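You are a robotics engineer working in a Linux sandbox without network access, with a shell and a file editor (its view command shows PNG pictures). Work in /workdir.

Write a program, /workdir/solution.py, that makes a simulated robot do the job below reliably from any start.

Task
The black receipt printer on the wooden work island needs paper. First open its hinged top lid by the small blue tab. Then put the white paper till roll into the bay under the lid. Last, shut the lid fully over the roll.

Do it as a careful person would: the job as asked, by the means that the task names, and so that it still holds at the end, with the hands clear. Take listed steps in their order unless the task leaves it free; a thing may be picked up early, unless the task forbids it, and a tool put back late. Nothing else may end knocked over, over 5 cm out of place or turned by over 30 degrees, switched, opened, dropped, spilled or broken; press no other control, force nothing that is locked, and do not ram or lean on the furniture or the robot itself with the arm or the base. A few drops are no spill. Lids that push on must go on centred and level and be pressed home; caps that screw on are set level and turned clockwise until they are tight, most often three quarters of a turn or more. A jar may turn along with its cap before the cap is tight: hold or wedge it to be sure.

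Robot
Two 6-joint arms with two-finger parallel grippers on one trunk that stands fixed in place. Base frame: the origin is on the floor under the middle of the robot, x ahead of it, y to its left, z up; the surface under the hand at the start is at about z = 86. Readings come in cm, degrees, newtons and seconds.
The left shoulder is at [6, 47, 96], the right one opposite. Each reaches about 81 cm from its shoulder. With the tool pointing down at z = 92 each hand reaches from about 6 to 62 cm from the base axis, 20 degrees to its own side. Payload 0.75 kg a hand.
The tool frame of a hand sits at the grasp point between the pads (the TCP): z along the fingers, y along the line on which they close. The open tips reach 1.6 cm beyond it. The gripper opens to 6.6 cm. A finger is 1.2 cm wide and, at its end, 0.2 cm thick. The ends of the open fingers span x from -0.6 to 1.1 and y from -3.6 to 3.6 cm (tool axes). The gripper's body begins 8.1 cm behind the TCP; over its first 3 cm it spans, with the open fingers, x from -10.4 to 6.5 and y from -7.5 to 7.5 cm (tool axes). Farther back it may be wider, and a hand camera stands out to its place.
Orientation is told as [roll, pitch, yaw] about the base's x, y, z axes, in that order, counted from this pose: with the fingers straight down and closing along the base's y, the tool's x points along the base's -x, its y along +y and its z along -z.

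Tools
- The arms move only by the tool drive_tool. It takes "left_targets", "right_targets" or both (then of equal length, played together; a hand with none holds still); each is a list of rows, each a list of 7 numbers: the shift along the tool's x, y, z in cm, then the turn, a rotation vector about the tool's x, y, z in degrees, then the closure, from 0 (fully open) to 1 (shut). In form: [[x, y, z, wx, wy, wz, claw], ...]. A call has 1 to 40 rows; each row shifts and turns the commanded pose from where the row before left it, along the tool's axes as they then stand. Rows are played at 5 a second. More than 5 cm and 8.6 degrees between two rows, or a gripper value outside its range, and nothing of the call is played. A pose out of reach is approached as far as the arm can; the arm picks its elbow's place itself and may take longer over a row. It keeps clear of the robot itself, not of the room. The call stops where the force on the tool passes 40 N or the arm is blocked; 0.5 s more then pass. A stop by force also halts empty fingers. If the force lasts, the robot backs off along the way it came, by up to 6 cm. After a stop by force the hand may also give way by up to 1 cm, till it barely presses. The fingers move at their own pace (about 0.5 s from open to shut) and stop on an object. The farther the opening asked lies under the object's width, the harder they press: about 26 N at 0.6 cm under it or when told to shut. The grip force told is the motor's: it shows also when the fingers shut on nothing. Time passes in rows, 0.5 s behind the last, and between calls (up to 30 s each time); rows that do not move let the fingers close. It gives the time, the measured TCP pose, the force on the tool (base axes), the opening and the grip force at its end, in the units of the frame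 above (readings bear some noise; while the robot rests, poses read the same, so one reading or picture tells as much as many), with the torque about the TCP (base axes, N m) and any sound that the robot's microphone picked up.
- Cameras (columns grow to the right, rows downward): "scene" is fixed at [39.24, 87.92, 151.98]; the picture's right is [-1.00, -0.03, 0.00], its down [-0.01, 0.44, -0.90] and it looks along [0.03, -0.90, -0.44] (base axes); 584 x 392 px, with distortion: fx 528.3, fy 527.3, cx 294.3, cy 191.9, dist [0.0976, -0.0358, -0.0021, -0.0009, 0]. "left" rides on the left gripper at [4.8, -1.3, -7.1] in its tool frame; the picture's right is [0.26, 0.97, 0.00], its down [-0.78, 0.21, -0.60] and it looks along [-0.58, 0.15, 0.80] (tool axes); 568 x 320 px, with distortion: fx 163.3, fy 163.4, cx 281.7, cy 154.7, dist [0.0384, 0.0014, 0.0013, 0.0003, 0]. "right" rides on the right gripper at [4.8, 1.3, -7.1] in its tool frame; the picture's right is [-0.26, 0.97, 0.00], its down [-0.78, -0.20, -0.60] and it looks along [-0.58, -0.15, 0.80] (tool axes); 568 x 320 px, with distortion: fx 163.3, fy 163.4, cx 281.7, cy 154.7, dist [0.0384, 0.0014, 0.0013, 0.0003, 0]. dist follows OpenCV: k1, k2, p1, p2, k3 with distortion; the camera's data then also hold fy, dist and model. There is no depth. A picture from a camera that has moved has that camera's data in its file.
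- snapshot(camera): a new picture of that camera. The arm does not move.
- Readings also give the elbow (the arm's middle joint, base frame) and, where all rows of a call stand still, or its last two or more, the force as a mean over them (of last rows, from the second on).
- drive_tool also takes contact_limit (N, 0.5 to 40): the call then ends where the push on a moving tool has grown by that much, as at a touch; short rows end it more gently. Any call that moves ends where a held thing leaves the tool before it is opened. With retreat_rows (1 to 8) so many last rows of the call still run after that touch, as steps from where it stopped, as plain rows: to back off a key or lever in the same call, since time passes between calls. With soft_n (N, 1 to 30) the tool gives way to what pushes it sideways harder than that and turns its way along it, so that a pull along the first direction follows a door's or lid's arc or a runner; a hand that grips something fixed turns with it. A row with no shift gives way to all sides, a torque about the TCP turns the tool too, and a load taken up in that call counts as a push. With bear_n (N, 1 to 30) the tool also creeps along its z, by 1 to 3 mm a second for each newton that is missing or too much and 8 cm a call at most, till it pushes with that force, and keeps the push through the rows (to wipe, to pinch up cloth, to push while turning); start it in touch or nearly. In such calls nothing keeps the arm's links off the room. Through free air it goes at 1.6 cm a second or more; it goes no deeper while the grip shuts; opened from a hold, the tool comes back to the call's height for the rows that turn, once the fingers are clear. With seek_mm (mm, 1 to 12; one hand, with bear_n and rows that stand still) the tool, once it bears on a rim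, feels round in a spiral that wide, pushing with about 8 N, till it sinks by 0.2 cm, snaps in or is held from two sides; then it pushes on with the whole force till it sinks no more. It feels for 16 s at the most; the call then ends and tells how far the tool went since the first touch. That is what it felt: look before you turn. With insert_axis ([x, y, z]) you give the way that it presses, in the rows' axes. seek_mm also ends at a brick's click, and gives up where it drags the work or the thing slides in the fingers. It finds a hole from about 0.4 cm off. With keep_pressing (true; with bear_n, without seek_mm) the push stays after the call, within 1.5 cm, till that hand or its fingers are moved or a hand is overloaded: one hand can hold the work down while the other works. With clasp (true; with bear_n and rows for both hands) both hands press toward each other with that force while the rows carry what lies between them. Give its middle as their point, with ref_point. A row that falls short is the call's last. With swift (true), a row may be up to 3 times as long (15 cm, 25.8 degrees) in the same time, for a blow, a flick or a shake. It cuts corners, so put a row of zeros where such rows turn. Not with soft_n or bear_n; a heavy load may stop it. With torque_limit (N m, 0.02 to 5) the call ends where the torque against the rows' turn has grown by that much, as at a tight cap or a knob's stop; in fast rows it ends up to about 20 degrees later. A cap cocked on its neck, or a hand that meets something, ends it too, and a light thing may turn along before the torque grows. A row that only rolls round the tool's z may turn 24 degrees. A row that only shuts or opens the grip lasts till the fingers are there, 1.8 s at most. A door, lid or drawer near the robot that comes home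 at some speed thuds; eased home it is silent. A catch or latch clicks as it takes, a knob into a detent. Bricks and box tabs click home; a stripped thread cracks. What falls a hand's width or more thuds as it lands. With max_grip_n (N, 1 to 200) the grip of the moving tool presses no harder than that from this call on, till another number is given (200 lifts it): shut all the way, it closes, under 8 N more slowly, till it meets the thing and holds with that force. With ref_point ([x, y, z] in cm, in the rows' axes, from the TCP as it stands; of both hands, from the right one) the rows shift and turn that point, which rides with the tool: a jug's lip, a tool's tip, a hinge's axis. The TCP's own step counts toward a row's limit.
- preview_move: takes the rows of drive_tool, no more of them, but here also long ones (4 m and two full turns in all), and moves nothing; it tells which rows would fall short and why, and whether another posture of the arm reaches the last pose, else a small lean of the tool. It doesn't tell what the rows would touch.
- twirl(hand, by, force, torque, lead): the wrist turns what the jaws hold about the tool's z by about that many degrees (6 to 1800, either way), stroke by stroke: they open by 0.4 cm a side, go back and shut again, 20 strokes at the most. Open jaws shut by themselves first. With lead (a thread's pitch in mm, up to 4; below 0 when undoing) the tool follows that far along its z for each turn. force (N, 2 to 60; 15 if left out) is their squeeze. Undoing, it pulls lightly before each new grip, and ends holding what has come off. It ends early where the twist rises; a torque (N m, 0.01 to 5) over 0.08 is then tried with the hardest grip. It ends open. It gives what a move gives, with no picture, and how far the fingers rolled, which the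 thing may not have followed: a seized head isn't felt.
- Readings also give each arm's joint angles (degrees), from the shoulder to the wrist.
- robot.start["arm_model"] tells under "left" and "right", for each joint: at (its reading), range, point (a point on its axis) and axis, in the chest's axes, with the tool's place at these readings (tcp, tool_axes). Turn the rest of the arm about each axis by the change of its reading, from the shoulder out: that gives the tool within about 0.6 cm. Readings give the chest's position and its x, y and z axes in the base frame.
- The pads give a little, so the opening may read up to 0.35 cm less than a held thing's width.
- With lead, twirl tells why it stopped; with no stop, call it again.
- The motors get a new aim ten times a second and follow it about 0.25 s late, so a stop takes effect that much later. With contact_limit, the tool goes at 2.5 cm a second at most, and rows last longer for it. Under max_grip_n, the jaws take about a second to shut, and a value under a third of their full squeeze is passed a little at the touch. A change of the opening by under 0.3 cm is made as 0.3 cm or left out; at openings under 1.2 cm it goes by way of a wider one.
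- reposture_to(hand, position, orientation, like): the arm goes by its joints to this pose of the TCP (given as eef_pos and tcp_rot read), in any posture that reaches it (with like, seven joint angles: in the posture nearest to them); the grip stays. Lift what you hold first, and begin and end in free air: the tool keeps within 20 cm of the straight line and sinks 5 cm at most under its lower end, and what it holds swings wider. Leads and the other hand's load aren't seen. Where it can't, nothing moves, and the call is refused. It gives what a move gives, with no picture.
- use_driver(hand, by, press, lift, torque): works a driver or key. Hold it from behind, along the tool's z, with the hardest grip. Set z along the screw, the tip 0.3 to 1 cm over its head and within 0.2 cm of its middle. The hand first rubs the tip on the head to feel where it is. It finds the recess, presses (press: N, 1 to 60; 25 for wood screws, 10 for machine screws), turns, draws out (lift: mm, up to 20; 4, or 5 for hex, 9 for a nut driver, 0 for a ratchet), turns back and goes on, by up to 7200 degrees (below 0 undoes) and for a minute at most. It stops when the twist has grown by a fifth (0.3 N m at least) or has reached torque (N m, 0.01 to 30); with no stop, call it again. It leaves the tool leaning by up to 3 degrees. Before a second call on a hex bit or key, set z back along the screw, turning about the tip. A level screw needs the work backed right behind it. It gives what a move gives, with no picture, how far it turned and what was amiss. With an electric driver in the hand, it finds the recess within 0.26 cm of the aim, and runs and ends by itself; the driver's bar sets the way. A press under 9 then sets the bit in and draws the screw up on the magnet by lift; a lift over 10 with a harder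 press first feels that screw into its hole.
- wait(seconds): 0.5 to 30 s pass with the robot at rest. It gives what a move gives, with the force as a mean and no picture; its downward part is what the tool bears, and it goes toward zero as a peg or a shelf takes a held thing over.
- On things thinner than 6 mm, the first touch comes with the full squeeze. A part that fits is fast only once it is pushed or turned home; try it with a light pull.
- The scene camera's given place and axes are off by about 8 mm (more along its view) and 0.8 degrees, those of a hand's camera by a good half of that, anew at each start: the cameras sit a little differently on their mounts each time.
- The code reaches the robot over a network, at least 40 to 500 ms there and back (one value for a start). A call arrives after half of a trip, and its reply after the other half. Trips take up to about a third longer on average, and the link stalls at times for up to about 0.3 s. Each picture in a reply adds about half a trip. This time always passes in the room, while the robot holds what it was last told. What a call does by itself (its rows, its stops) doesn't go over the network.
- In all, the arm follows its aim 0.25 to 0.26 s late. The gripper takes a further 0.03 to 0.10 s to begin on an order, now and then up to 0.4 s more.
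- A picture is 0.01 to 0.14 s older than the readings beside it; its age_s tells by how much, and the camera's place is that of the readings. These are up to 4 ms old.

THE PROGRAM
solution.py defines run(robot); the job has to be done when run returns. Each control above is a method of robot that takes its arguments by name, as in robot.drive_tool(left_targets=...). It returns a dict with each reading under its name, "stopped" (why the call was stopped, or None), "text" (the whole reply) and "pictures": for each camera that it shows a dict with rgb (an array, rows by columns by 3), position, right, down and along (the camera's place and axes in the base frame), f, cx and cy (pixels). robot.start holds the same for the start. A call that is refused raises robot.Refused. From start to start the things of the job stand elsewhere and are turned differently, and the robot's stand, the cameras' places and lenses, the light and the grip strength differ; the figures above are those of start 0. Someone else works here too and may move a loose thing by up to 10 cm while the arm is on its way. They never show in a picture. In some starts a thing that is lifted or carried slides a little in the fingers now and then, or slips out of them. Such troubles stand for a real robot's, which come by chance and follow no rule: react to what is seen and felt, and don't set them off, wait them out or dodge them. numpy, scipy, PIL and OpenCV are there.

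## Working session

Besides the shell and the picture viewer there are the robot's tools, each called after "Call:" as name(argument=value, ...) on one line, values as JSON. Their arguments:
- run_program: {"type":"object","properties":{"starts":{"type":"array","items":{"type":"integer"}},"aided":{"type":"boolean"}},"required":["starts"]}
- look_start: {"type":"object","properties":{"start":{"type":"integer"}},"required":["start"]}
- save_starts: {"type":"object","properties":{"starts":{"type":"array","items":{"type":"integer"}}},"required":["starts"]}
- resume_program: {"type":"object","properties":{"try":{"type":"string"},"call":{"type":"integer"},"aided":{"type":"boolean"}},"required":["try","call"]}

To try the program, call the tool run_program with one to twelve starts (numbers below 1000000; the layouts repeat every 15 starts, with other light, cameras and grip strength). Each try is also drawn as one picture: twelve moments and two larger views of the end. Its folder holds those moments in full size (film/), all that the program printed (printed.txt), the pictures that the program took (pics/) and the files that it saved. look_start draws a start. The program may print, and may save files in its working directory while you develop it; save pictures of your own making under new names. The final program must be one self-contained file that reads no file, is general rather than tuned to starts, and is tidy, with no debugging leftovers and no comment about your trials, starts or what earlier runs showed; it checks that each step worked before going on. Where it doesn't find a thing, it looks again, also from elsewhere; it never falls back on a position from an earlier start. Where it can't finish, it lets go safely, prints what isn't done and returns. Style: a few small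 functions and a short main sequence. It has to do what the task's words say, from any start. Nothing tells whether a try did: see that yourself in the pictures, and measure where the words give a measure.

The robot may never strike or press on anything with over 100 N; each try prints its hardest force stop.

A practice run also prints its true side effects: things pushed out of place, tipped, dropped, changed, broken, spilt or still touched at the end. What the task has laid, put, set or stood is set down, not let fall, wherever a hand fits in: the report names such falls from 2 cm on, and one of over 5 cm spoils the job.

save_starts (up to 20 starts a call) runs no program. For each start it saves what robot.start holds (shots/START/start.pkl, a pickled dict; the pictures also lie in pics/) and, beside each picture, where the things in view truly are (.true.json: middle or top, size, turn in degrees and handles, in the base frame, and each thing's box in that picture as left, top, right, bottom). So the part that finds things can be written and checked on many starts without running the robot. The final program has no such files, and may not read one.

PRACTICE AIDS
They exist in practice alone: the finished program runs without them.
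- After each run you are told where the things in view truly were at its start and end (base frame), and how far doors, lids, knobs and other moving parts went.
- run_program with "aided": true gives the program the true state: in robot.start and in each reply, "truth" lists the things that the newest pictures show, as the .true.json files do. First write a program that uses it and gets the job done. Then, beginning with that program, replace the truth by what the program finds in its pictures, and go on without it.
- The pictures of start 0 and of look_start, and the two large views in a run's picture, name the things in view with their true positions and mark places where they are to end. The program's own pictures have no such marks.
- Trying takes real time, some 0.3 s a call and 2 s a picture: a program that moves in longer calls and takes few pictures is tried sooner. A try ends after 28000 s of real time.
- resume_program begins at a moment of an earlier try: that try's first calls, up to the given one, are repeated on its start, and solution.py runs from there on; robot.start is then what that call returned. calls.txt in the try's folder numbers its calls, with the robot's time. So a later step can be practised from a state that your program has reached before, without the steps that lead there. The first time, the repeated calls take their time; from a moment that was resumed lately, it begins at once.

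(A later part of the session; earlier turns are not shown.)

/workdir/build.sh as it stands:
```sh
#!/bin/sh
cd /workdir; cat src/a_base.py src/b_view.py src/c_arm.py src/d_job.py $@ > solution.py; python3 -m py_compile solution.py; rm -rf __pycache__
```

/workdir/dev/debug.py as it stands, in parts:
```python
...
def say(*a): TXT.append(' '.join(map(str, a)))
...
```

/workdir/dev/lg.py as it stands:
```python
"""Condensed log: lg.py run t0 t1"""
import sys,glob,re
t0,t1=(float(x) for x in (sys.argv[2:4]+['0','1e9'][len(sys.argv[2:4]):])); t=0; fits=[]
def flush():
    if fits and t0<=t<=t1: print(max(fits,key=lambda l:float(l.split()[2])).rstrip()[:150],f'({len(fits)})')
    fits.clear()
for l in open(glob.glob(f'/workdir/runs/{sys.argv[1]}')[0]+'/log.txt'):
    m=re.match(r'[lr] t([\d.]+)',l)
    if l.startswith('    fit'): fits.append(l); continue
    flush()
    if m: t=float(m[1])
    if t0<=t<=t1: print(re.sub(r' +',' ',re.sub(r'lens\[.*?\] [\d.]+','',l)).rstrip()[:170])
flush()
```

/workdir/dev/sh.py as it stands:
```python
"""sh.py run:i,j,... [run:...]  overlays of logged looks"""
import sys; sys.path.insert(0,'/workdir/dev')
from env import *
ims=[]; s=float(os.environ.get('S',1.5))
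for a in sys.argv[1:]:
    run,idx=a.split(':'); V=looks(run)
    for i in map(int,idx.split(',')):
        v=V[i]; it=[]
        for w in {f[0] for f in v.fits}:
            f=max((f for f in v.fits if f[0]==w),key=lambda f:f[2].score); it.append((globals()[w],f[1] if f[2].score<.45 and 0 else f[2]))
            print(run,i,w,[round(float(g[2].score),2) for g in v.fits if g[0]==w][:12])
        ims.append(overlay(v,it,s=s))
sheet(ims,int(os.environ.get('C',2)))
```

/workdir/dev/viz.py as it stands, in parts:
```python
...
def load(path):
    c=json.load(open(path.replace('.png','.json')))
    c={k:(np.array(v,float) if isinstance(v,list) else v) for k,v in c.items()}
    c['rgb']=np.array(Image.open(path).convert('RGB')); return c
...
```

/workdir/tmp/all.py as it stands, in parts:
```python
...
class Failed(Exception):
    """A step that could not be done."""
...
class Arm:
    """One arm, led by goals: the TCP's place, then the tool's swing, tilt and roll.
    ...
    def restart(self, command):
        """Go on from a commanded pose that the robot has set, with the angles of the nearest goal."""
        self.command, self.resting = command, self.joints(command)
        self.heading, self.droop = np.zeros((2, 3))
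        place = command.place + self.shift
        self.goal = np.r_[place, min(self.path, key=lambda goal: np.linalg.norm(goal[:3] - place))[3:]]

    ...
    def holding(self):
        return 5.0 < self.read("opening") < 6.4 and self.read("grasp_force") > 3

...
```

```bash
cd /workdir && python3 dev/lg.py 021_start8 156 200 | cut -c1-150; echo; python3 dev/lg.py 021_start11 112 200 | cut -c1-150
```

```text
l t156.4 n19 goal[ 50.6 18.7 107.6 -25. 45. 0. ] err[ 0.03 0.04 -0.3 ] F[-12. 7. -4.] o6.61 q[88. 26. 45.]
 look left #20 lid:92.6[65.9, 5.8, 103.2] roll:[58.0, 4.8, 90.3]1
    fit prin 0.80 at[63.83  5.16 95.33] d[-0.58 -0.4  -0.28] r[-0.2  0.5 -0.1] lid 93.4 (9)
 cal left skew[-3.2 1.4 -0. ] shift[-0.4 0.37 1.35] change[0.31 0.22 0.25]
l t160.3 n9 goal[ 59.2 17.6 106.8 -28.6 80. 0. ] err[ 0.05 -0.03 -0.17] F[-16. 4. 2.] o6.61 q[89. 98. 39.]
 look left #21 lid:92.6[65.9, 5.8, 103.2] roll:[58.0, 4.8, 90.3]1
    fit prin 0.87 at[63.92  4.38 95.94] d[ 0.03 -0.7  -0.23] r[-0.7  0.4  0.7] lid 93.3 (7)
 cal left skew[-1.1 -0.6 -2. ] shift[-0.01 1.13 1.48] change[0.39 0.76 0.13]
l t163.1 n5 goal[ 60.8 15.6 106.7 -26.9 80. 0. ] err[-0.12 -0.12 0.14] F[-16. 7. 0.] o6.61 q[83. 99. 39.]
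l t165.5 n8 goal[ 64.9 9.6 106.5 -24.4 80. 0. ] err[-0.04 0.06 0.03] F[-19. 10. -1.] o6.61 q[62. 89. 34.]
l t169.2 n14 goal[ 55.4 9.8 105.4 -20.1 80. 0. ] err[ 0.21 0.25 -0.09] F[ 17. -10. -4.] o6.61 q[ 92. 114. 32.]
l t172.2 n11 goal[ 52.5 20.2 102.7 -27. 80. 0. ] err[ 0.07 0.04 -0.1 ] F[16. -6. -5.] o6.61 q[111. 115. 46.]
l t175.5 nhome goal[ 30. 48.1 117.5 0. 0. 0. ] err[ 0.47 -0.17 -0.98] F[ 2. -2. -7.] o6.61 q[ 91. 0. 108.]
 scene #22 lid:47.3[60.2, 5.9, 101.2] roll:[58.0, 4.8, 90.3]1
    fit prin 0.92 at[64.4   5.53 95.61] d[-0.01 -0.03 -0.  ] r[-0. -0.  0.] lid 47.0 (1)
l t180.2 n16 goal[ 44.5 17.8 109.6 0. 28. 0. ] err[ 0.03 0.34 -0.17] F[-11. 10. -6.] o6.61 q[81. -1. 65.]
 look left #23 lid:47.3[60.2, 5.9, 101.2] roll:[58.0, 4.8, 90.3]1
    fit prin 0.78 at[66.07  7.51 96.95] d[-0.37  2.4  -2.6 ] r[2.9 3.2 1.4] lid 49.0 (6)
 cal left skew[-4.2 1.2 0.3] shift[-0.64 0.09 1.15] change[-0.63 -1.04 -0.34]
l t184.9 n14 goal[ 59.5 9.4 109.6 -15. 55. 0. ] err[ 0.07 0.06 -0.13] F[-20. 12. -7.] o0.0 q[59. 20. 39.]
l t190.1 n22 goal[50.1 7.6 98.3 -0. 35. 0. ] err[0.49 0.09 1.03] F[-11. 14. 3.] o0.0 q[76. -5. 40.]
l t191.6 n3 goal[50.1 7.6 97.6 -0. 35. 0. ] err[0.45 0.09 1.31] F[ 6. -4. 15.] o0.0 q[77. -5. 39.] ['heard: click']
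l t193.4 n5 goal[ 50.1 7.6 106.1 -0. 35. 0. ] err[-0.08 -0.04 0.46] F[ 1. -1. -8.] o0.0 q[65. -5. 54.]
l t195.3 n3 goal[ 50.1 7.6 106.1 -0. 35. 0. ] err[-0.03 -0.02 0.72] F[ 4. -4. -5.] o6.58 q[65. -5. 54.]
l t197.4 nhome goal[ 29.4 47.1 117.1 0. 0. 0. ] err[ 0.67 -0.04 -0.61] F[12. -2. 8.] o6.58 q[ 90. -0. 109.]
 scene #24 lid:-0.0[57.6, 6.0, 95.5] roll:[57.9, 7.9, 90.3]1
    fit prin 0.91 at[64.45  5.49 95.61] d[ 0.05 -0.05 -0.  ] r[-0.  -0.  -0.1] lid -0.3 (1)

l t113.9 n4 goal[37.5 -3. 96.4 0. 30. 0. ] err[ 0.06 -0.09 -0.47] F[ 1. -3. 6.] o6.6 q[75. -1. 48.]
 look left #13 lid:94.6[66.1, 5.8, 103.2] roll:[41.7, -5.1, 88.8]0
    fit roll 0.91 at[40.05 -6.48 88.56] d[ 0.2  -0.11 -0.13] r[-0.  0. -0.] lid 0.0 (1)
l t116.5 n5 goal[37.7 -3.1 91.3 0. 30. 0. ] err[ 0.03 -0.16 -0. ] F[ 2. -3. 6.] o6.6 q[80. -2. 40.]
 look left #14 lid:94.6[66.1, 5.8, 103.2] roll:[41.7, -5.1, 88.8]0
    fit roll 0.90 at[40.25 -6.59 88.48] d[ 0.2  -0.11 -0.08] r[-0.  0. -0.] lid 0.0 (1)
l t118.5 n2 goal[38.5 -4. 91.2 0. 30. 0. ] err[ 0.25 -0.13 0.31] F[-12. 16. -1.] o6.6 q[76. -1. 41.]
l t119.8 n2 goal[38.5 -4. 91.2 0. 30. 0. ] err[-0.13 0.07 -0.53] F[ 13. -19. -2.] o6.6 q[77. -1. 40.]
l t121.1 n2 goal[38.5 -4. 91.2 0. 30. 0. ] err[-0.07 -0.05 -0.22] F[ 0. -1. -9.] o6.6 q[76. -1. 40.]
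l t122.2 n1 goal[38.5 -4. 91.2 0. 30. 0. ] err[ 0.03 -0.15 0.22] F[-2. 1. -9.] o6.6 q[76. -1. 41.]
l t123.5 n2 goal[38.5 -4. 91.2 0. 30. 0. ] err[ 0.06 -0.11 0.1 ] F[ 12. -19. -3.] o6.6 q[76. -1. 40.]
l t125.8 n7 goal[40.2 -6.5 91.2 0. 30. 0. ] err[0.02 0.15 0.04] F[-13. 18. -0.] o6.6 q[66. -1. 45.]
l t127.5 n3 goal[40.2 -6.5 91.2 0. 30. 0. ] err[0.1 0.09 0.1 ] F[-10. 13. 1.] o6.02 q[66. -1. 45.]
l t129.9 n7 goal[40.2 -6.5 94.7 0. 30. 0. ] err[-0.07 -0.04 -0.44] F[ 1. -1. -11.] o6.01 q[62. -1. 51.]
!!! FAILED the left arm stopped: stopped in row 1 (left hand): the held thing left the tool; the commanded pose is now the measured one
l t131.2 n12 goal[ 42.4 3.5 101.2 0.8 30. 0. ] err[ -2.37 -10.13 -6.58] F[ 1. -2. -0.] o0.0 q[61. -1. 51.] ['stopped in row 1 (left hand): the held th
l t133.9 n9 goal[ 38.1 -3.7 100.7 0. 30. 0. ] err[ 0.11 -0.12 1.48] F[ 13. -21. 2.] o0.0 q[66. -1. 55.]
l t135.8 n5 goal[ 38.1 -3.7 106. 0. 30. 0. ] err[-0.09 0.27 1.35] F[-13. 19. -10.] o0.0 q[56. -1. 65.]
l t137.7 n3 goal[ 38.1 -3.7 106. 0. 30. 0. ] err[0. 0.14 1.51] F[-6. 10. -4.] o6.6 q[56. -1. 65.]
l t139.9 nhome goal[ 28.8 45.3 115.7 0. 0. 0. ] err[ 0.62 -0.06 -0.52] F[12. -1. 10.] o6.6 q[ 90. -0. 109.]
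 scene #15 lid:94.6[66.1, 5.8, 103.2] roll:[41.7, -4.9, 88.8]0
    fit roll 0.92 at[40.27 -6.52 88.27] d[-0.03 -0.01  0.19] r[-0.  0.  0.] lid 0.0 (2)
r t145.7 n21 goal[ 34.5 -13.4 102.6 0. 24. 0. ] err[-0.08 -0.09 -0.02] F[ -8. -13. -5.] o6.6 q[93. -6. 58.]
 look right #16 lid:94.6[66.1, 5.8, 103.2] roll:[41.7, -4.9, 88.8]0
    fit prin 0.80 at[64.02  4.43 94.35] d[ 0.1  -0.09 -0.27] r[-1.  -0.2 -0.6] lid 95.1 (5)
 cal right skew[ 5.1 -0.5 -1.9] shift[-1.36 -2.46 0.03] change[ 0.14 -0.39 0.07]
    fit roll 0.90 at[39.81 -7.08 88.9 ] d[-0.3  -0.26  0.82] r[0. 0. 0.] lid 0.0 (1)
r t148.9 nhome goal[ 28.6 -49.5 116. 0. 0. 0. ] err[ 0.43 0.05 -1.01] F[ 3. -0. -8.] o6.6 q[ 92. -0. 108.]
l t154.8 n24 goal[ 37.5 -3.7 101.6 0. 29.9 0. ] err[0.27 0.28 0.09] F[-10. 17. -5.] o6.6 q[66. -1. 57.]
 look left #17 lid:94.6[66.1, 5.8, 103.2] roll:[41.7, -4.9, 88.8]0
    fit roll 0.91 at[39.85 -6.22 88.71] d[ 0.04  0.85 -0.19] r[-0.  0. -0.] lid 0.0 (1)
l t157.3 n5 goal[37.5 -2.8 96.4 0. 29.9 0. ] err[ 0.05 -0.22 0.26] F[ 2. -3. 6.] o6.6 q[75. -1. 47.]
 look left #18 lid:94.6[66.1, 5.8, 103.2] roll:[41.7, -4.9, 88.8]0
    fit roll 0.91 at[40.06 -6.34 88.55] d[ 0.21 -0.12 -0.15] r[-0.  0. -0.] lid 0.0 (1)
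l t159.9 n5 goal[37.7 -2.9 91.3 0. 29.9 0. ] err[-0.01 0.3 -0.12] F[ 1. -3. 6.] o6.6 q[82. -1. 38.]
l t161.2 n2 goal[37.7 -2.9 91.3 0. 29.9 0. ] err[-0.41 -0.11 -0.29] F[-11. 17. -1.] o6.6 q[81. -1. 39.]
l t162.6 n2 goal[37.7 -2.9 91.3 0. 29.9 0. ] err[-0.03 -0.19 0.05] F[-10. 17. -0.] o6.6 q[80. -1. 39.]
 look left #19 lid:94.6[66.1, 5.8, 103.2] roll:[41.7, -4.9, 88.8]0
    fit roll 0.89 at[40.24 -6.43 88.48] d[ 0.18 -0.09 -0.07] r[-0.  0. -0.] lid 0.0 (1)
l t164.4 n1 goal[38.5 -3.9 91.2 0. 29.9 0. ] err[ 0.07 0.28 -0.1 ] F[-12. 16. -1.] o6.6 q[78. -1. 40.]
l t165.7 n2 goal[38.5 -3.9 91.2 0. 29.9 0. ] err[ 0.06 -0.17 -0.04] F[-10. 18. -1.] o6.6 q[76. -1. 40.]
l t167.0 n2 goal[38.5 -3.9 91.2 0. 29.9 0. ] err[ 0.06 -0.12 -0.01] F[ 13. -19. -4.] o6.6 q[77. -1. 40.]
l t169.4 n7 goal[40.2 -6.3 91.2 0. 29.9 0. ] err[-0.07 -0.09 -0.01] F[-13. 19. -1.] o6.6 q[66. -1. 45.]
l t171.1 n3 goal[40.2 -6.3 91.2 0. 29.9 0. ] err[-0.02 -0.11 0.01] F[-2. 3. 3.] o6.02 q[66. -1. 45.]
l t173.2 n6 goal[40.2 -6.3 94.7 0. 29.9 0. ] err[ 0.28 -0.14 -0.04] F[ 1. -1. -9.] o6.08 q[61. -1. 51.]
!!! FAILED the left arm stopped: stopped in row 1 (left hand): the held thing left the tool; the commanded pose is now the measured one
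l t174.4 n11 goal[ 42.3 3.3 101.1 0.8 29.9 0. ] err[-1.89 -9.72 -6.35] F[-2. 5. -2.] o0.0 q[61. -1. 51.] ['stopped in row 1 (left hand): the held thin
l t177.0 n8 goal[ 38.5 -3.6 100.9 0. 29.9 0. ] err[0.13 0.06 1.45] F[ 14. -21. 3.] o0.0 q[66. -1. 55.]
l t179.2 n6 goal[ 38.5 -3.6 106. 0. 29.9 0. ] err[-0. 0.25 1.4 ] F[-13. 20. -9.] o0.0 q[56. -1. 65.]
l t181.1 n3 goal[ 38.5 -3.6 106. 0. 29.9 0. ] err[0.01 0.23 1.43] F[-12. 20. -9.] o6.6 q[55. -1. 66.]
l t183.3 nhome goal[ 28.8 45.3 115.7 0. 0. 0. ] err[ 0.64 -0.05 -0.61] F[12. -1. 8.] o6.6 q[ 90. -0. 109.]
 scene #20 lid:94.6[66.1, 5.8, 103.2] roll:[41.9, -4.7, 88.8]0
    fit roll 0.92 at[40.45 -6.25 88.27] d[-0.04 -0.05  0.19] r[-0.  0. -0.] lid 0.0 (2)
r t189.1 n21 goal[ 34.7 -13.2 102.6 0. 24. 0. ] err[ 0.06 -0.21 -0. ] F[ -9. -12. -3.] o6.6 q[92. -7. 58.]
 look right #21 lid:94.6[66.1, 5.8, 103.2] roll:[41.9, -4.7, 88.8]0
    fit prin 0.80 at[63.91  4.5  94.58] d[-0.   -0.05 -0.32] r[-0.1 -0.1 -0.2] lid 95.0 (5)
 cal right skew[ 5.3 -0.6 -2.1] shift[-1.26 -2.53 0.09] change[ 0.1 -0.07 0.05]
    fit roll 0.88 at[40.08 -6.88 88.95] d[-0.35 -0.34  0.88] r[0. 0. 0.] lid 0.0 (1)
r t192.4 nhome goal[ 28.7 -49.5 116.1 0. 0. 0. ] err[ 0.5 0.01 -1.02] F[ 2. 1. -9.] o6.6 q[ 91. -0. 108.]
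l t198.1 n24 goal[ 37.8 -3.5 101.7 0. 30. 0. ] err[-0.25 0.25 -0.22] F[-11. 16. -5.] o6.6 q[67. -1. 57.]
 look left #22 lid:94.6[66.1, 5.8, 103.2] roll:[41.9, -4.7, 88.8]0
    fit roll 0.90 at[40.06 -5.97 88.67] d[-0.01  0.91 -0.28] r[-0.  0. -0.] lid 0.0 (1)
```

```bash
cd /workdir && cat > dev/drop.py <<'EOF'


# ================= development: let the roll go on the way =================
import zlib
_drive2, _run2 = Arm.drive, run
DROP = {}
def drive(self, rows):
    if self.side == 'left' and self.holding() and self.claw == 1.0 and len(rows) > 8 and DROP['left'] > 0:
        DROP['n'] += 1
        if DROP['n'] == DROP['leg']:
            k = max(1, int(round(DROP['share'] * len(rows))))
            say('### DROP leg', DROP['leg'], 'row', k, 'of', len(rows))
            DROP['left'] -= 1; DROP['n'] = 0
            rows = [list(r) for r in rows[:k + 2]]
            for r in rows[k - 1:]: r[6] = 0.0
            _drive2(self, rows + [[0, 0, 0, 0, 0, 0, 0]] * 2 + [[0, 0, 0, 0, 0, 0, 1]])
            self.restart(self.command)
            raise Failed('test drop')
    _drive2(self, rows)
Arm.drive = drive
def run(robot):
    rng = np.random.default_rng(zlib.crc32(robot.start['pictures']['scene']['rgb'].tobytes()))
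    DROP.update(left=1, n=0, leg=LEG, share=rng.uniform(*SHARE))
    _run2(robot)
EOF
echo "LEG, SHARE = 1, (0.55, 1.0)" > tmp/cfg.py; ./build.sh dev/debug.py dev/drop.py tmp/cfg.py; cat dev/env.py; cat dev/t_roll.py; cat dev/mkset.py
```

```text
import sys,time,json,pickle,glob; sys.path.insert(0,'/workdir/dev')
from PIL import Image
import os
exec(''.join(open(f'/workdir/{os.environ.get("SRC","src")}/{f}.py').read() for f in ('a_base','b_view','c_arm')))
np.set_printoptions(precision=2, suppress=True, linewidth=200)
def logs(run): return pickle.load(open(glob.glob(f'/workdir/runs/{run}*')[0]+'/log.pkl','rb'))
def looks(run):
    out=[]
    for l in logs(run):
        if l['kind']=='look':
            pic=l['r']['pictures'][l['side']]
            v=View(pic); v.place,v.axes=l['place'],l['axes']; v.hidden=np.unpackbits(l['hidden'])[:v.hidden.size].reshape(v.hidden.shape)
            v.raw=pic['rgb']; v.side=l['side']; v.fits=[]; v.tool=l.get('tool') and Thing(*l['tool']); v.truth={t['name']:t for t in l['r'].get('truth',[])}; out.append(v)
        elif l['kind']=='fit' and out: 
            v=out[-1]; g,t=Thing(**l['guess']),Thing(**l['thing'])
            if 'cam' in l:
                a,b=Thing(l['cam'][0],l['cam'][1].T),Thing(v.place,v.axes.T)
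                g,t=(replace(u,**{k:x for k,x in vars(b.carries(a.holds(u))).items() if k in('place','axes')}) for u in (g,t))
            v.fits.append((l['what'],g,t))
    return out
def overlay(v,items,s=2,base=None):
    im=cv2.resize((255*(v.raw/255)**.65).astype(np.uint8) if base is None else base,None,fx=s,fy=s,interpolation=cv2.INTER_CUBIC)
    for outline,t in items:
        rows=turned_outline(outline(t.local(v.place),t.lid),t.axes); rows[:,:3]+=t.place
        if not len(rows): continue
        px=v.pixels(rows[:,:3])[v.shows(rows[:,:3])]
        miss,st,_=match(v,outline,t,t.place,3)
        if len(miss)!=len(px): miss=st=np.zeros(len(px))
        for u,m,g in zip(px,miss,st):
            cv2.circle(im,tuple(np.int32(((u+.5)*s-.5)*16)),22,(0,255,0) if abs(m)<1.5 and g>15 else (255,0,0) if g>15 else (255,0,255),-1,cv2.LINE_AA,4)
    return im
def sheet(ims,cols=2,out='/workdir/tmp/m.png'):
    h=max(i.shape[0] for i in ims); w=max(i.shape[1] for i in ims); rows=-(-len(ims)//cols)
    S=np.zeros((h*rows,w*cols,3),np.uint8)
    for k,i in enumerate(ims): S[h*(k//cols):h*(k//cols)+i.shape[0],w*(k%cols):w*(k%cols)+i.shape[1]]=i
    Image.fromarray(S).save(out)
class Fake:
    def __init__(s): s.start=pickle.load(open('/workdir/shots/1/start.pkl','rb'))
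"""Scores of right and wrong roll fits on the collected looks."""
import sys; sys.path.insert(0,'/workdir/dev')
from env import *
from multiprocessing import Pool
S=pickle.load(open('/workdir/tmp/set.pkl','rb'))
def view(o):
    v=View(o['pic']); v.place,v.axes=o['place'],o['axes']; v.hidden=np.unpackbits(o['hidden'])[:v.hidden.size].reshape(v.hidden.shape); v.raw=o['pic']['rgb']
    p=Thing(**o['printer']); p.lid=float(o['lid'] or 0); v.behind(p); return v,p
def one(o):
    v,p=view(o); true=np.array(o['roll']['centre'])+[0,0,p.place[2]-95.4]
    if o['opening']<6.4 or true[2]>92.5 or o['roll'].get('tilt',0)>10: return
    if not v.shows(true[None]+2.85*Z)[0]: vis=False
    else: vis=True
    P=roll_places(v,p.place[2]-HINGE_HEIGHT); F=[fit_roll(v,Thing(q,a)) for q in P for a in [np.eye(3)]+[turn(h*Z)@turn(90*Y) for h in range(0,180,30)]]
    ok=lambda t: np.linalg.norm(t.place-true)<3.2
    good=max([t.score for t in F if ok(t) and standing(t)]+[0])
    wrong=max([t for t in F if not ok(t) and standing(t)]+[Thing(Z,np.eye(3))],key=lambda t:t.score)
    ly=max([t for t in F if not standing(t)]+[Thing(Z,np.eye(3))],key=lambda t:t.score)
    return o['name'],o['side'],vis,good,wrong.score,wrong.place,ly.score,ly.place,ok(ly)
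if 'fit_roll' not in globals():
    def fit_roll(v,g): return fit(v,roll_outline,g,[2,2,1,0,0,0 if standing(g) else 20,0])
if __name__=='__main__':
    R=[r for r in Pool(2).map(one,S) if r]
    for sc in (0,1):
        Q=[r for r in R if (r[1]=='scene')==sc]
        print('scene' if sc else 'hand',len(Q),'good pct',np.percentile([r[3] for r in Q if r[2]],[0,5,10,25,50,90]))
        print('  low ',[(r[0],round(float(r[3]),2)) for r in sorted([r for r in Q if r[2]],key=lambda r:r[3])[:8]])
        print('  wrong',[(r[0],round(float(r[4]),2),r[5].round().tolist()) for r in sorted(Q,key=lambda r:-r[4])[:5]])
        print('  lying',[(r[0],round(float(r[6]),2),bool(r[8])) for r in sorted(Q,key=lambda r:-r[6])[:8]])
"""Collect the looks that have the roll at rest and in view."""
import sys; sys.path.insert(0,'/workdir/dev')
from env import *
out=[]
for run in sorted(glob.glob('/workdir/runs/01[3-9]_*')+glob.glob('/workdir/runs/0[2-9]*')):
    try: L=pickle.load(open(run+'/log.pkl','rb'))
    except Exception: continue
    n=-1; printer=None; side=None
    for l in L:
        if l['kind']=='fit' and l['what']=='printer_outline' and l['thing']['score']>.7 and side=='scene': printer=Thing(**l['thing']).levelled()
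        if l['kind']!='look': continue
        n+=1; side=l['side']; T={t['name']:t for t in l['r'].get('truth',[])}
        if printer is None or 'till roll' not in T or (side!='scene' and n<5): continue
        if '015_start13' in run or ('016_start0' in run and n>29): continue
        key=(side,*np.round(l['place']/3),*np.round(np.array(T['till roll']['centre'])/2))
        if any(o['key']==key and o['run']==run for o in out): continue
        out.append(dict(key=key,run=run,name=f"{run.split('/')[-1]}:{n}",side=side,pic=l['r']['pictures'][side],place=l['place'],axes=l['axes'],hidden=l['hidden'],roll=T['till roll'],lid=T.get('receipt printer lid',{}).get('now'),printer=vars(printer),opening=l['r'].get(side+'_opening',7)))
pickle.dump(out,open('/workdir/tmp/set.pkl','wb')); print(len(out), out[5]['roll'])
```

Call:
run_program(starts=[18,28,33,43,48,58,21,29], aided=true)

```text
start 18: the program ran to its end; ended at 199 s after 113 calls; force stops 0; side effects: none; picture: runs/022_start18/film.png
truly, at the start (base frame, cm): receipt printer lid middle [57.6, 5.9, 95.5], turned to -0.0 degrees (shut 0.0, open 95.0); till roll middle [39.3, -12.2, 88.8], turned 127.0 degrees
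truly, at the end (base frame, cm): receipt printer lid middle [57.6, 6.0, 95.5], turned to -0.0 degrees (shut 0.0, open 95.0); till roll middle [58.1, 4.9, 90.3], turned 152.0 degrees; receipt roll bay top [58.0, 6.0, 87.5], turned -91.0 degrees
truly, parts that move: receipt printer lid turns from 0 (shut) to 95 (open) degrees: -0 at the start, -0 to 93.6 on the way, -0 at the end; receipt print button slides from 0 (shut) to 3 (open) mm: -0 at the start, -0 to -0 on the way, -0 at the end; maker stamp slides from 0 (shut) to 16 (open) mm: -0 at the start, -0 to -0 on the way, -0 at the end
load_roll: the roll is not where it was
load_roll: test drop
The roll is in the bay and the lid is shut.

start 28: the program ran to its end; ended at 181 s after 90 calls; force stops 0; side effects: none; picture: runs/022_start28/film.png
truly, at the start (base frame, cm): receipt printer lid middle [57.6, 5.9, 95.5], turned to -0.0 degrees (shut 0.0, open 95.0); till roll middle [38.1, -11.4, 88.8], turned 3.0 degrees
truly, at the end (base frame, cm): receipt printer lid middle [57.6, 6.0, 95.5], turned to -0.0 degrees (shut 0.0, open 95.0); till roll middle [57.7, 4.7, 90.3], turned 18.0 degrees; receipt roll bay top [58.0, 6.0, 87.5], turned -92.0 degrees
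truly, parts that move: receipt printer lid turns from 0 (shut) to 95 (open) degrees: -0 at the start, -0 to 93.2 on the way, -0 at the end; receipt print button slides from 0 (shut) to 3 (open) mm: -0 at the start, -0 to -0 on the way, -0 at the end; maker stamp slides from 0 (shut) to 16 (open) mm: -0 at the start, -0 to -0 on the way, -0 at the end
load_roll: test drop
The roll is in the bay and the lid is shut.

start 33: the program ran to its end; ended at 206 s after 100 calls; force stops 0; side effects: none; picture: runs/022_start33/film.png
truly, at the start (base frame, cm): receipt printer lid middle [57.6, 5.9, 95.5], turned to -0.0 degrees (shut 0.0, open 95.0); till roll middle [39.3, -12.2, 88.8], turned 127.0 degrees
truly, at the end (base frame, cm): receipt printer lid middle [57.6, 6.0, 95.5], turned to -0.0 degrees (shut 0.0, open 95.0); till roll middle [60.9, 6.4, 90.4], turned 149.0 degrees; receipt roll bay top [58.0, 6.0, 87.5], turned -91.0 degrees
truly, parts that move: receipt printer lid turns from 0 (shut) to 95 (open) degrees: -0 at the start, -0 to 94.1 on the way, -0 at the end; receipt print button slides from 0 (shut) to 3 (open) mm: -0 at the start, -0 to -0 on the way, -0 at the end; maker stamp slides from 0 (shut) to 16 (open) mm: -0 at the start, -0 to -0 on the way, -0 at the end
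load_roll: test drop
The roll is in the bay and the lid is shut.

start 43: the program ran to its end; ended at 207 s after 105 calls; force stops 0; side effects: none; picture: runs/022_start43/film.png
truly, at the start (base frame, cm): receipt printer lid middle [57.6, 5.9, 95.5], turned to -0.0 degrees (shut 0.0, open 95.0); till roll middle [38.1, -11.4, 88.8], turned 3.0 degrees
truly, at the end (base frame, cm): receipt printer lid middle [57.5, 6.0, 95.5], turned to -0.0 degrees (shut 0.0, open 95.0); till roll middle [58.2, 5.0, 90.6], turned 51.0 degrees; receipt roll bay top [57.9, 6.0, 87.5], turned -91.0 degrees
truly, parts that move: receipt printer lid turns from 0 (shut) to 95 (open) degrees: -0 at the start, -0 to 93.6 on the way, -0 at the end; receipt print button slides from 0 (shut) to 3 (open) mm: -0 at the start, -0 to -0 on the way, -0 at the end; maker stamp slides from 0 (shut) to 16 (open) mm: -0 at the start, -0 to -0 on the way, -0 at the end
load_roll: test drop
The roll is in the bay and the lid is shut.

start 48: the program ran to its end; ended at 491 s after 192 calls; force stops 0; side effects: none; picture: runs/022_start48/film.png
truly, at the start (base frame, cm): receipt printer lid middle [57.6, 5.9, 95.5], turned to -0.0 degrees (shut 0.0, open 95.0); till roll middle [39.3, -12.2, 88.8], turned 127.0 degrees
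truly, at the end (base frame, cm): receipt printer lid middle [66.0, 5.9, 103.2], turned to 93.3 degrees (shut 0.0, open 95.0); till roll middle [41.9, -2.3, 89.8], turned 144.0 degrees; receipt roll bay top [58.0, 5.9, 87.5], turned -90.0 degrees
truly, parts that move: receipt printer lid turns from 0 (shut) to 95 (open) degrees: -0 at the start, -0 to 93.3 on the way, 93.3 at the end; receipt print button slides from 0 (shut) to 3 (open) mm: -0 at the start, -0 to -0 on the way, -0 at the end; maker stamp slides from 0 (shut) to 16 (open) mm: -0 at the start, -0 to -0 on the way, -0 at the end
load_roll: test drop
load_roll: the left arm stopped: stopped in row 6 (left hand): the held thing left the tool; the commanded pose is now the measured one
load_roll: the roll is not found
load_roll: the roll is not found
load_roll: the roll is not found
load_roll: the roll is not found
load_roll: the roll is not found
load_roll: the roll is not found
Not done: the roll is not in the bay, and the lid is not shut.

start 58: the program ran to its end; ended at 183 s after 103 calls; force stops 0; side effects: none; picture: runs/022_start58/film.png
truly, at the start (base frame, cm): receipt printer lid middle [57.6, 5.9, 95.5], turned to -0.0 degrees (shut 0.0, open 95.0); till roll middle [38.1, -11.4, 88.8], turned 3.0 degrees
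truly, at the end (base frame, cm): receipt printer lid middle [57.6, 6.0, 95.5], turned to -0.0 degrees (shut 0.0, open 95.0); till roll middle [60.3, 6.3, 90.4], turned 24.0 degrees; receipt roll bay top [58.0, 6.0, 87.5], turned -92.0 degrees
truly, parts that move: receipt printer lid turns from 0 (shut) to 95 (open) degrees: -0 at the start, -0 to 93.8 on the way, -0 at the end; receipt print button slides from 0 (shut) to 3 (open) mm: -0 at the start, -0 to -0 on the way, -0 at the end; maker stamp slides from 0 (shut) to 16 (open) mm: -0 at the start, -0 to -0 on the way, -0 at the end
load_roll: test drop
The roll is in the bay and the lid is shut.

start 21: the program ran to its end; ended at 234 s after 134 calls; force stops 0; side effects: none; picture: runs/022_start21/film.png
truly, at the start (base frame, cm): receipt printer lid middle [57.6, 10.9, 95.5], turned to -0.0 degrees (shut 0.0, open 95.0); till roll middle [42.9, -11.6, 88.8], turned -151.0 degrees; receipt printer middle [51.2, 8.9, 90.4], turned -90.0 degrees; receipt print button middle [55.4, 2.3, 91.9], slid to -0.0 (shut 0.0, open 0.3)
truly, at the end (base frame, cm): receipt printer lid middle [57.6, 11.1, 95.5], turned to -0.0 degrees (shut 0.0, open 95.0); till roll middle [57.9, 9.9, 90.3], turned -124.0 degrees; receipt roll bay top [58.0, 11.1, 87.5], turned -91.0 degrees
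truly, parts that move: receipt printer lid turns from 0 (shut) to 95 (open) degrees: -0 at the start, -0 to 94.5 on the way, -0 at the end; receipt print button slides from 0 (shut) to 3 (open) mm: -0 at the start, -0 to -0 on the way, -0 at the end; maker stamp slides from 0 (shut) to 16 (open) mm: -0 at the start, -0 to -0 on the way, -0 at the end
load_roll: the roll is not where it was
load_roll: test drop
The roll is in the bay and the lid is shut.

start 29: the program ran to its end; ended at 207 s after 103 calls; force stops 0; side effects: none; picture: runs/022_start29/film.png
truly, at the start (base frame, cm): receipt printer lid middle [57.6, 5.9, 95.5], turned to -0.0 degrees (shut 0.0, open 95.0); till roll middle [37.8, -17.6, 88.8], turned 13.0 degrees
truly, at the end (base frame, cm): receipt printer lid middle [57.5, 5.9, 95.5], turned to -0.0 degrees (shut 0.0, open 95.0); till roll middle [58.2, 5.0, 90.3], turned 40.0 degrees; receipt roll bay top [57.9, 5.9, 87.5], turned -90.0 degrees
truly, parts that move: receipt printer lid turns from 0 (shut) to 95 (open) degrees: -0 at the start, -0 to 94.7 on the way, -0 at the end; receipt print button slides from 0 (shut) to 3 (open) mm: -0 at the start, -0 to -0 on the way, -0 at the end; maker stamp slides from 0 (shut) to 16 (open) mm: -0 at the start, -0 to -0 on the way, -0 at the end
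load_roll: the roll is not where it was
load_roll: test drop
The roll is in the bay and the lid is shut.
```

```bash
cd /workdir && for d in runs/022_*; do echo $d $(grep -h "###" $d/log.txt) $(grep -A40 -E "FAILED (test|.*left the tool)" $d/log.txt | grep -E "scene #" | head -2 | sed 's/.*scene/scene/; s/lid:[^r]*//'); done; grep -nE "look|scene|FAILED" runs/022_start48/log.txt | sed 's/lens\[.*\] [0-9.]* lid/lid/' | cut -c1-120 | sed -n 14,40p; python3 - <<'EOF'
import pickle
L=pickle.load(open('/workdir/runs/022_start48/log.pkl','rb'))
l=[l for l in L if l['kind']=='look'][-1]
print([t for t in l['r']['truth'] if 'roll' in t['name']])
EOF
```

```text
runs/022_start18 ### DROP leg 1 row 12 of 13 scene #14 roll:[42.9, 2.4, 90.9]1
runs/022_start21 ### DROP leg 1 row 9 of 15 scene #19 roll:[45.7, 2.4, 88.8]0
runs/022_start28 ### DROP leg 1 row 15 of 17 scene #10 roll:[43.3, 2.2, 90.9]1
runs/022_start29 ### DROP leg 1 row 10 of 18 scene #14 roll:[38.7, -3.7, 88.8]0
runs/022_start33 ### DROP leg 1 row 11 of 17 scene #10 roll:[41.7, -2.1, 88.8]0
runs/022_start43 ### DROP leg 1 row 13 of 17 scene #10 roll:[40.4, -5.0, 89.1]90
runs/022_start48 ### DROP leg 1 row 11 of 17 scene #10 roll:[41.6, -2.9, 88.8]0 scene #15 roll:[41.9, -2.3, 89.8]23
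runs/022_start58 ### DROP leg 1 row 15 of 17 scene #10 roll:[42.9, 1.8, 90.9]1
111:  look left #12 lid:93.3[66.0, 5.9, 103.2] roll:[41.6, -2.9, 88.8]0
114:  look left #13 lid:93.3[66.0, 5.9, 103.2] roll:[41.6, -2.9, 88.8]0
117:  look left #14 lid:93.3[66.0, 5.9, 103.2] roll:[41.6, -2.9, 88.8]0
123:!!! FAILED the left arm stopped: stopped in row 6 (left hand): the held thing left the tool; the commanded pose is n
129:  scene #15 lid:93.3[66.0, 5.9, 103.2] roll:[41.9, -2.3, 89.8]23
146:  look right #16 lid:93.3[66.0, 5.9, 103.2] roll:[41.9, -2.3, 89.8]23
173:  look left #17 lid:93.3[66.0, 5.9, 103.2] roll:[41.9, -2.3, 89.8]23
234:  look right #18 lid:93.3[66.0, 5.9, 103.2] roll:[41.9, -2.3, 89.8]23
261:  look right #19 lid:93.3[66.0, 5.9, 103.2] roll:[41.9, -2.3, 89.8]23
272:  look left #20 lid:93.3[66.0, 5.9, 103.2] roll:[41.9, -2.3, 89.8]23
293:  look right #21 lid:93.3[66.0, 5.9, 103.2] roll:[41.9, -2.3, 89.8]23
316:  look right #22 lid:93.3[66.0, 5.9, 103.2] roll:[41.9, -2.3, 89.8]23
325:!!! FAILED the roll is not found
330:  scene #23 lid:93.3[66.0, 5.9, 103.2] roll:[41.9, -2.3, 89.8]23
347:  look right #24 lid:93.3[66.0, 5.9, 103.2] roll:[41.9, -2.3, 89.8]23
383:  look left #25 lid:93.3[66.0, 5.9, 103.2] roll:[41.9, -2.3, 89.8]23
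436:  look right #26 lid:93.3[66.0, 5.9, 103.2] roll:[41.9, -2.3, 89.8]23
466:  look right #27 lid:93.3[66.0, 5.9, 103.2] roll:[41.9, -2.3, 89.8]23
476:  look left #28 lid:93.3[66.0, 5.9, 103.2] roll:[41.9, -2.3, 89.8]23
493:  look right #29 lid:93.3[66.0, 5.9, 103.2] roll:[41.9, -2.3, 89.8]23
516:  look right #30 lid:93.3[66.0, 5.9, 103.2] roll:[41.9, -2.3, 89.8]23
525:!!! FAILED the roll is not found
530:  scene #31 lid:93.3[66.0, 5.9, 103.2] roll:[41.9, -2.3, 89.8]23
547:  look right #32 lid:93.3[66.0, 5.9, 103.2] roll:[41.9, -2.3, 89.8]23
579:  look left #33 lid:93.3[66.0, 5.9, 103.2] roll:[41.9, -2.3, 89.8]23
631:  look right #34 lid:93.3[66.0, 5.9, 103.2] roll:[41.9, -2.3, 89.8]23
654:  look right #35 lid:93.3[66.0, 5.9, 103.2] roll:[41.9, -2.3, 89.8]23
[{'name': 'till roll', 'centre': [41.9, -2.3, 89.8], 'size': [6.2, 6.2, 5.7], 'yaw': 144.0, 'tilt': 23, 'foot_top_z': [85.5, 94.1]}, {'name': 'receipt roll bay', 'top': [58.0, 5.9, 87.5], 'size': [9.0, 11.0], 'yaw': -90.0}]
```

```bash
cd /workdir && S=1.1 python3 dev/sh.py 022_start48:15,16,18,20 022_start43:10,11
```

```text
022_start48 15 roll_outline [0.62, 0.21, 0.62, 0.19, 0.64, 0.52, 0.51, 0.67, 0.67, 0.66, 0.32, 0.29]
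022_start48 15 printer_outline [0.82]
022_start48 16 roll_outline [0.4, 0.48, 0.16, 0.24, 0.07, 0.2, 0.29, 0.29, 0.22, 0.22, 0.27, 0.27]
022_start48 16 printer_outline [0.81, 0.81, 0.82, 0.79, 0.81, 0.32, 0.21, 0.81, 0.31, 0.8]
022_start48 18 roll_outline [0.34, 0.2, 0.29, 0.26, 0.27, 0.1, 0.09, 0.26, 0.12, 0.29, 0.02, 0.14]
022_start48 18 printer_outline [0.78, 0.79, 0.79, 0.78, 0.79, 0.3, 0.22, 0.79, 0.77, 0.79]
022_start48 20 roll_outline [0.59, 0.29, 0.31, 0.29, 0.18, 0.0, 0.13, 0.01, 0.11, 0.4, 0.38, 0.4]
022_start48 20 printer_outline [0.9, 0.9]
022_start43 10 roll_outline [0.31, 0.49, 0.2, 0.22, 0.41, 0.28, 0.47, 0.5, 0.49, 0.6, 0.38, 0.39]
022_start43 10 printer_outline [0.88]
022_start43 11 roll_outline [0.64, 0.32, 0.38, 0.34, 0.34, 0.33, 0.35, 0.39, 0.21, 0.4, 0.0, 0.15]
022_start43 11 printer_outline [0.8, 0.81, 0.78, 0.79, 0.79, 0.8, 0.81, 0.8, 0.81, 0.8, 0.79, 0.77]
```

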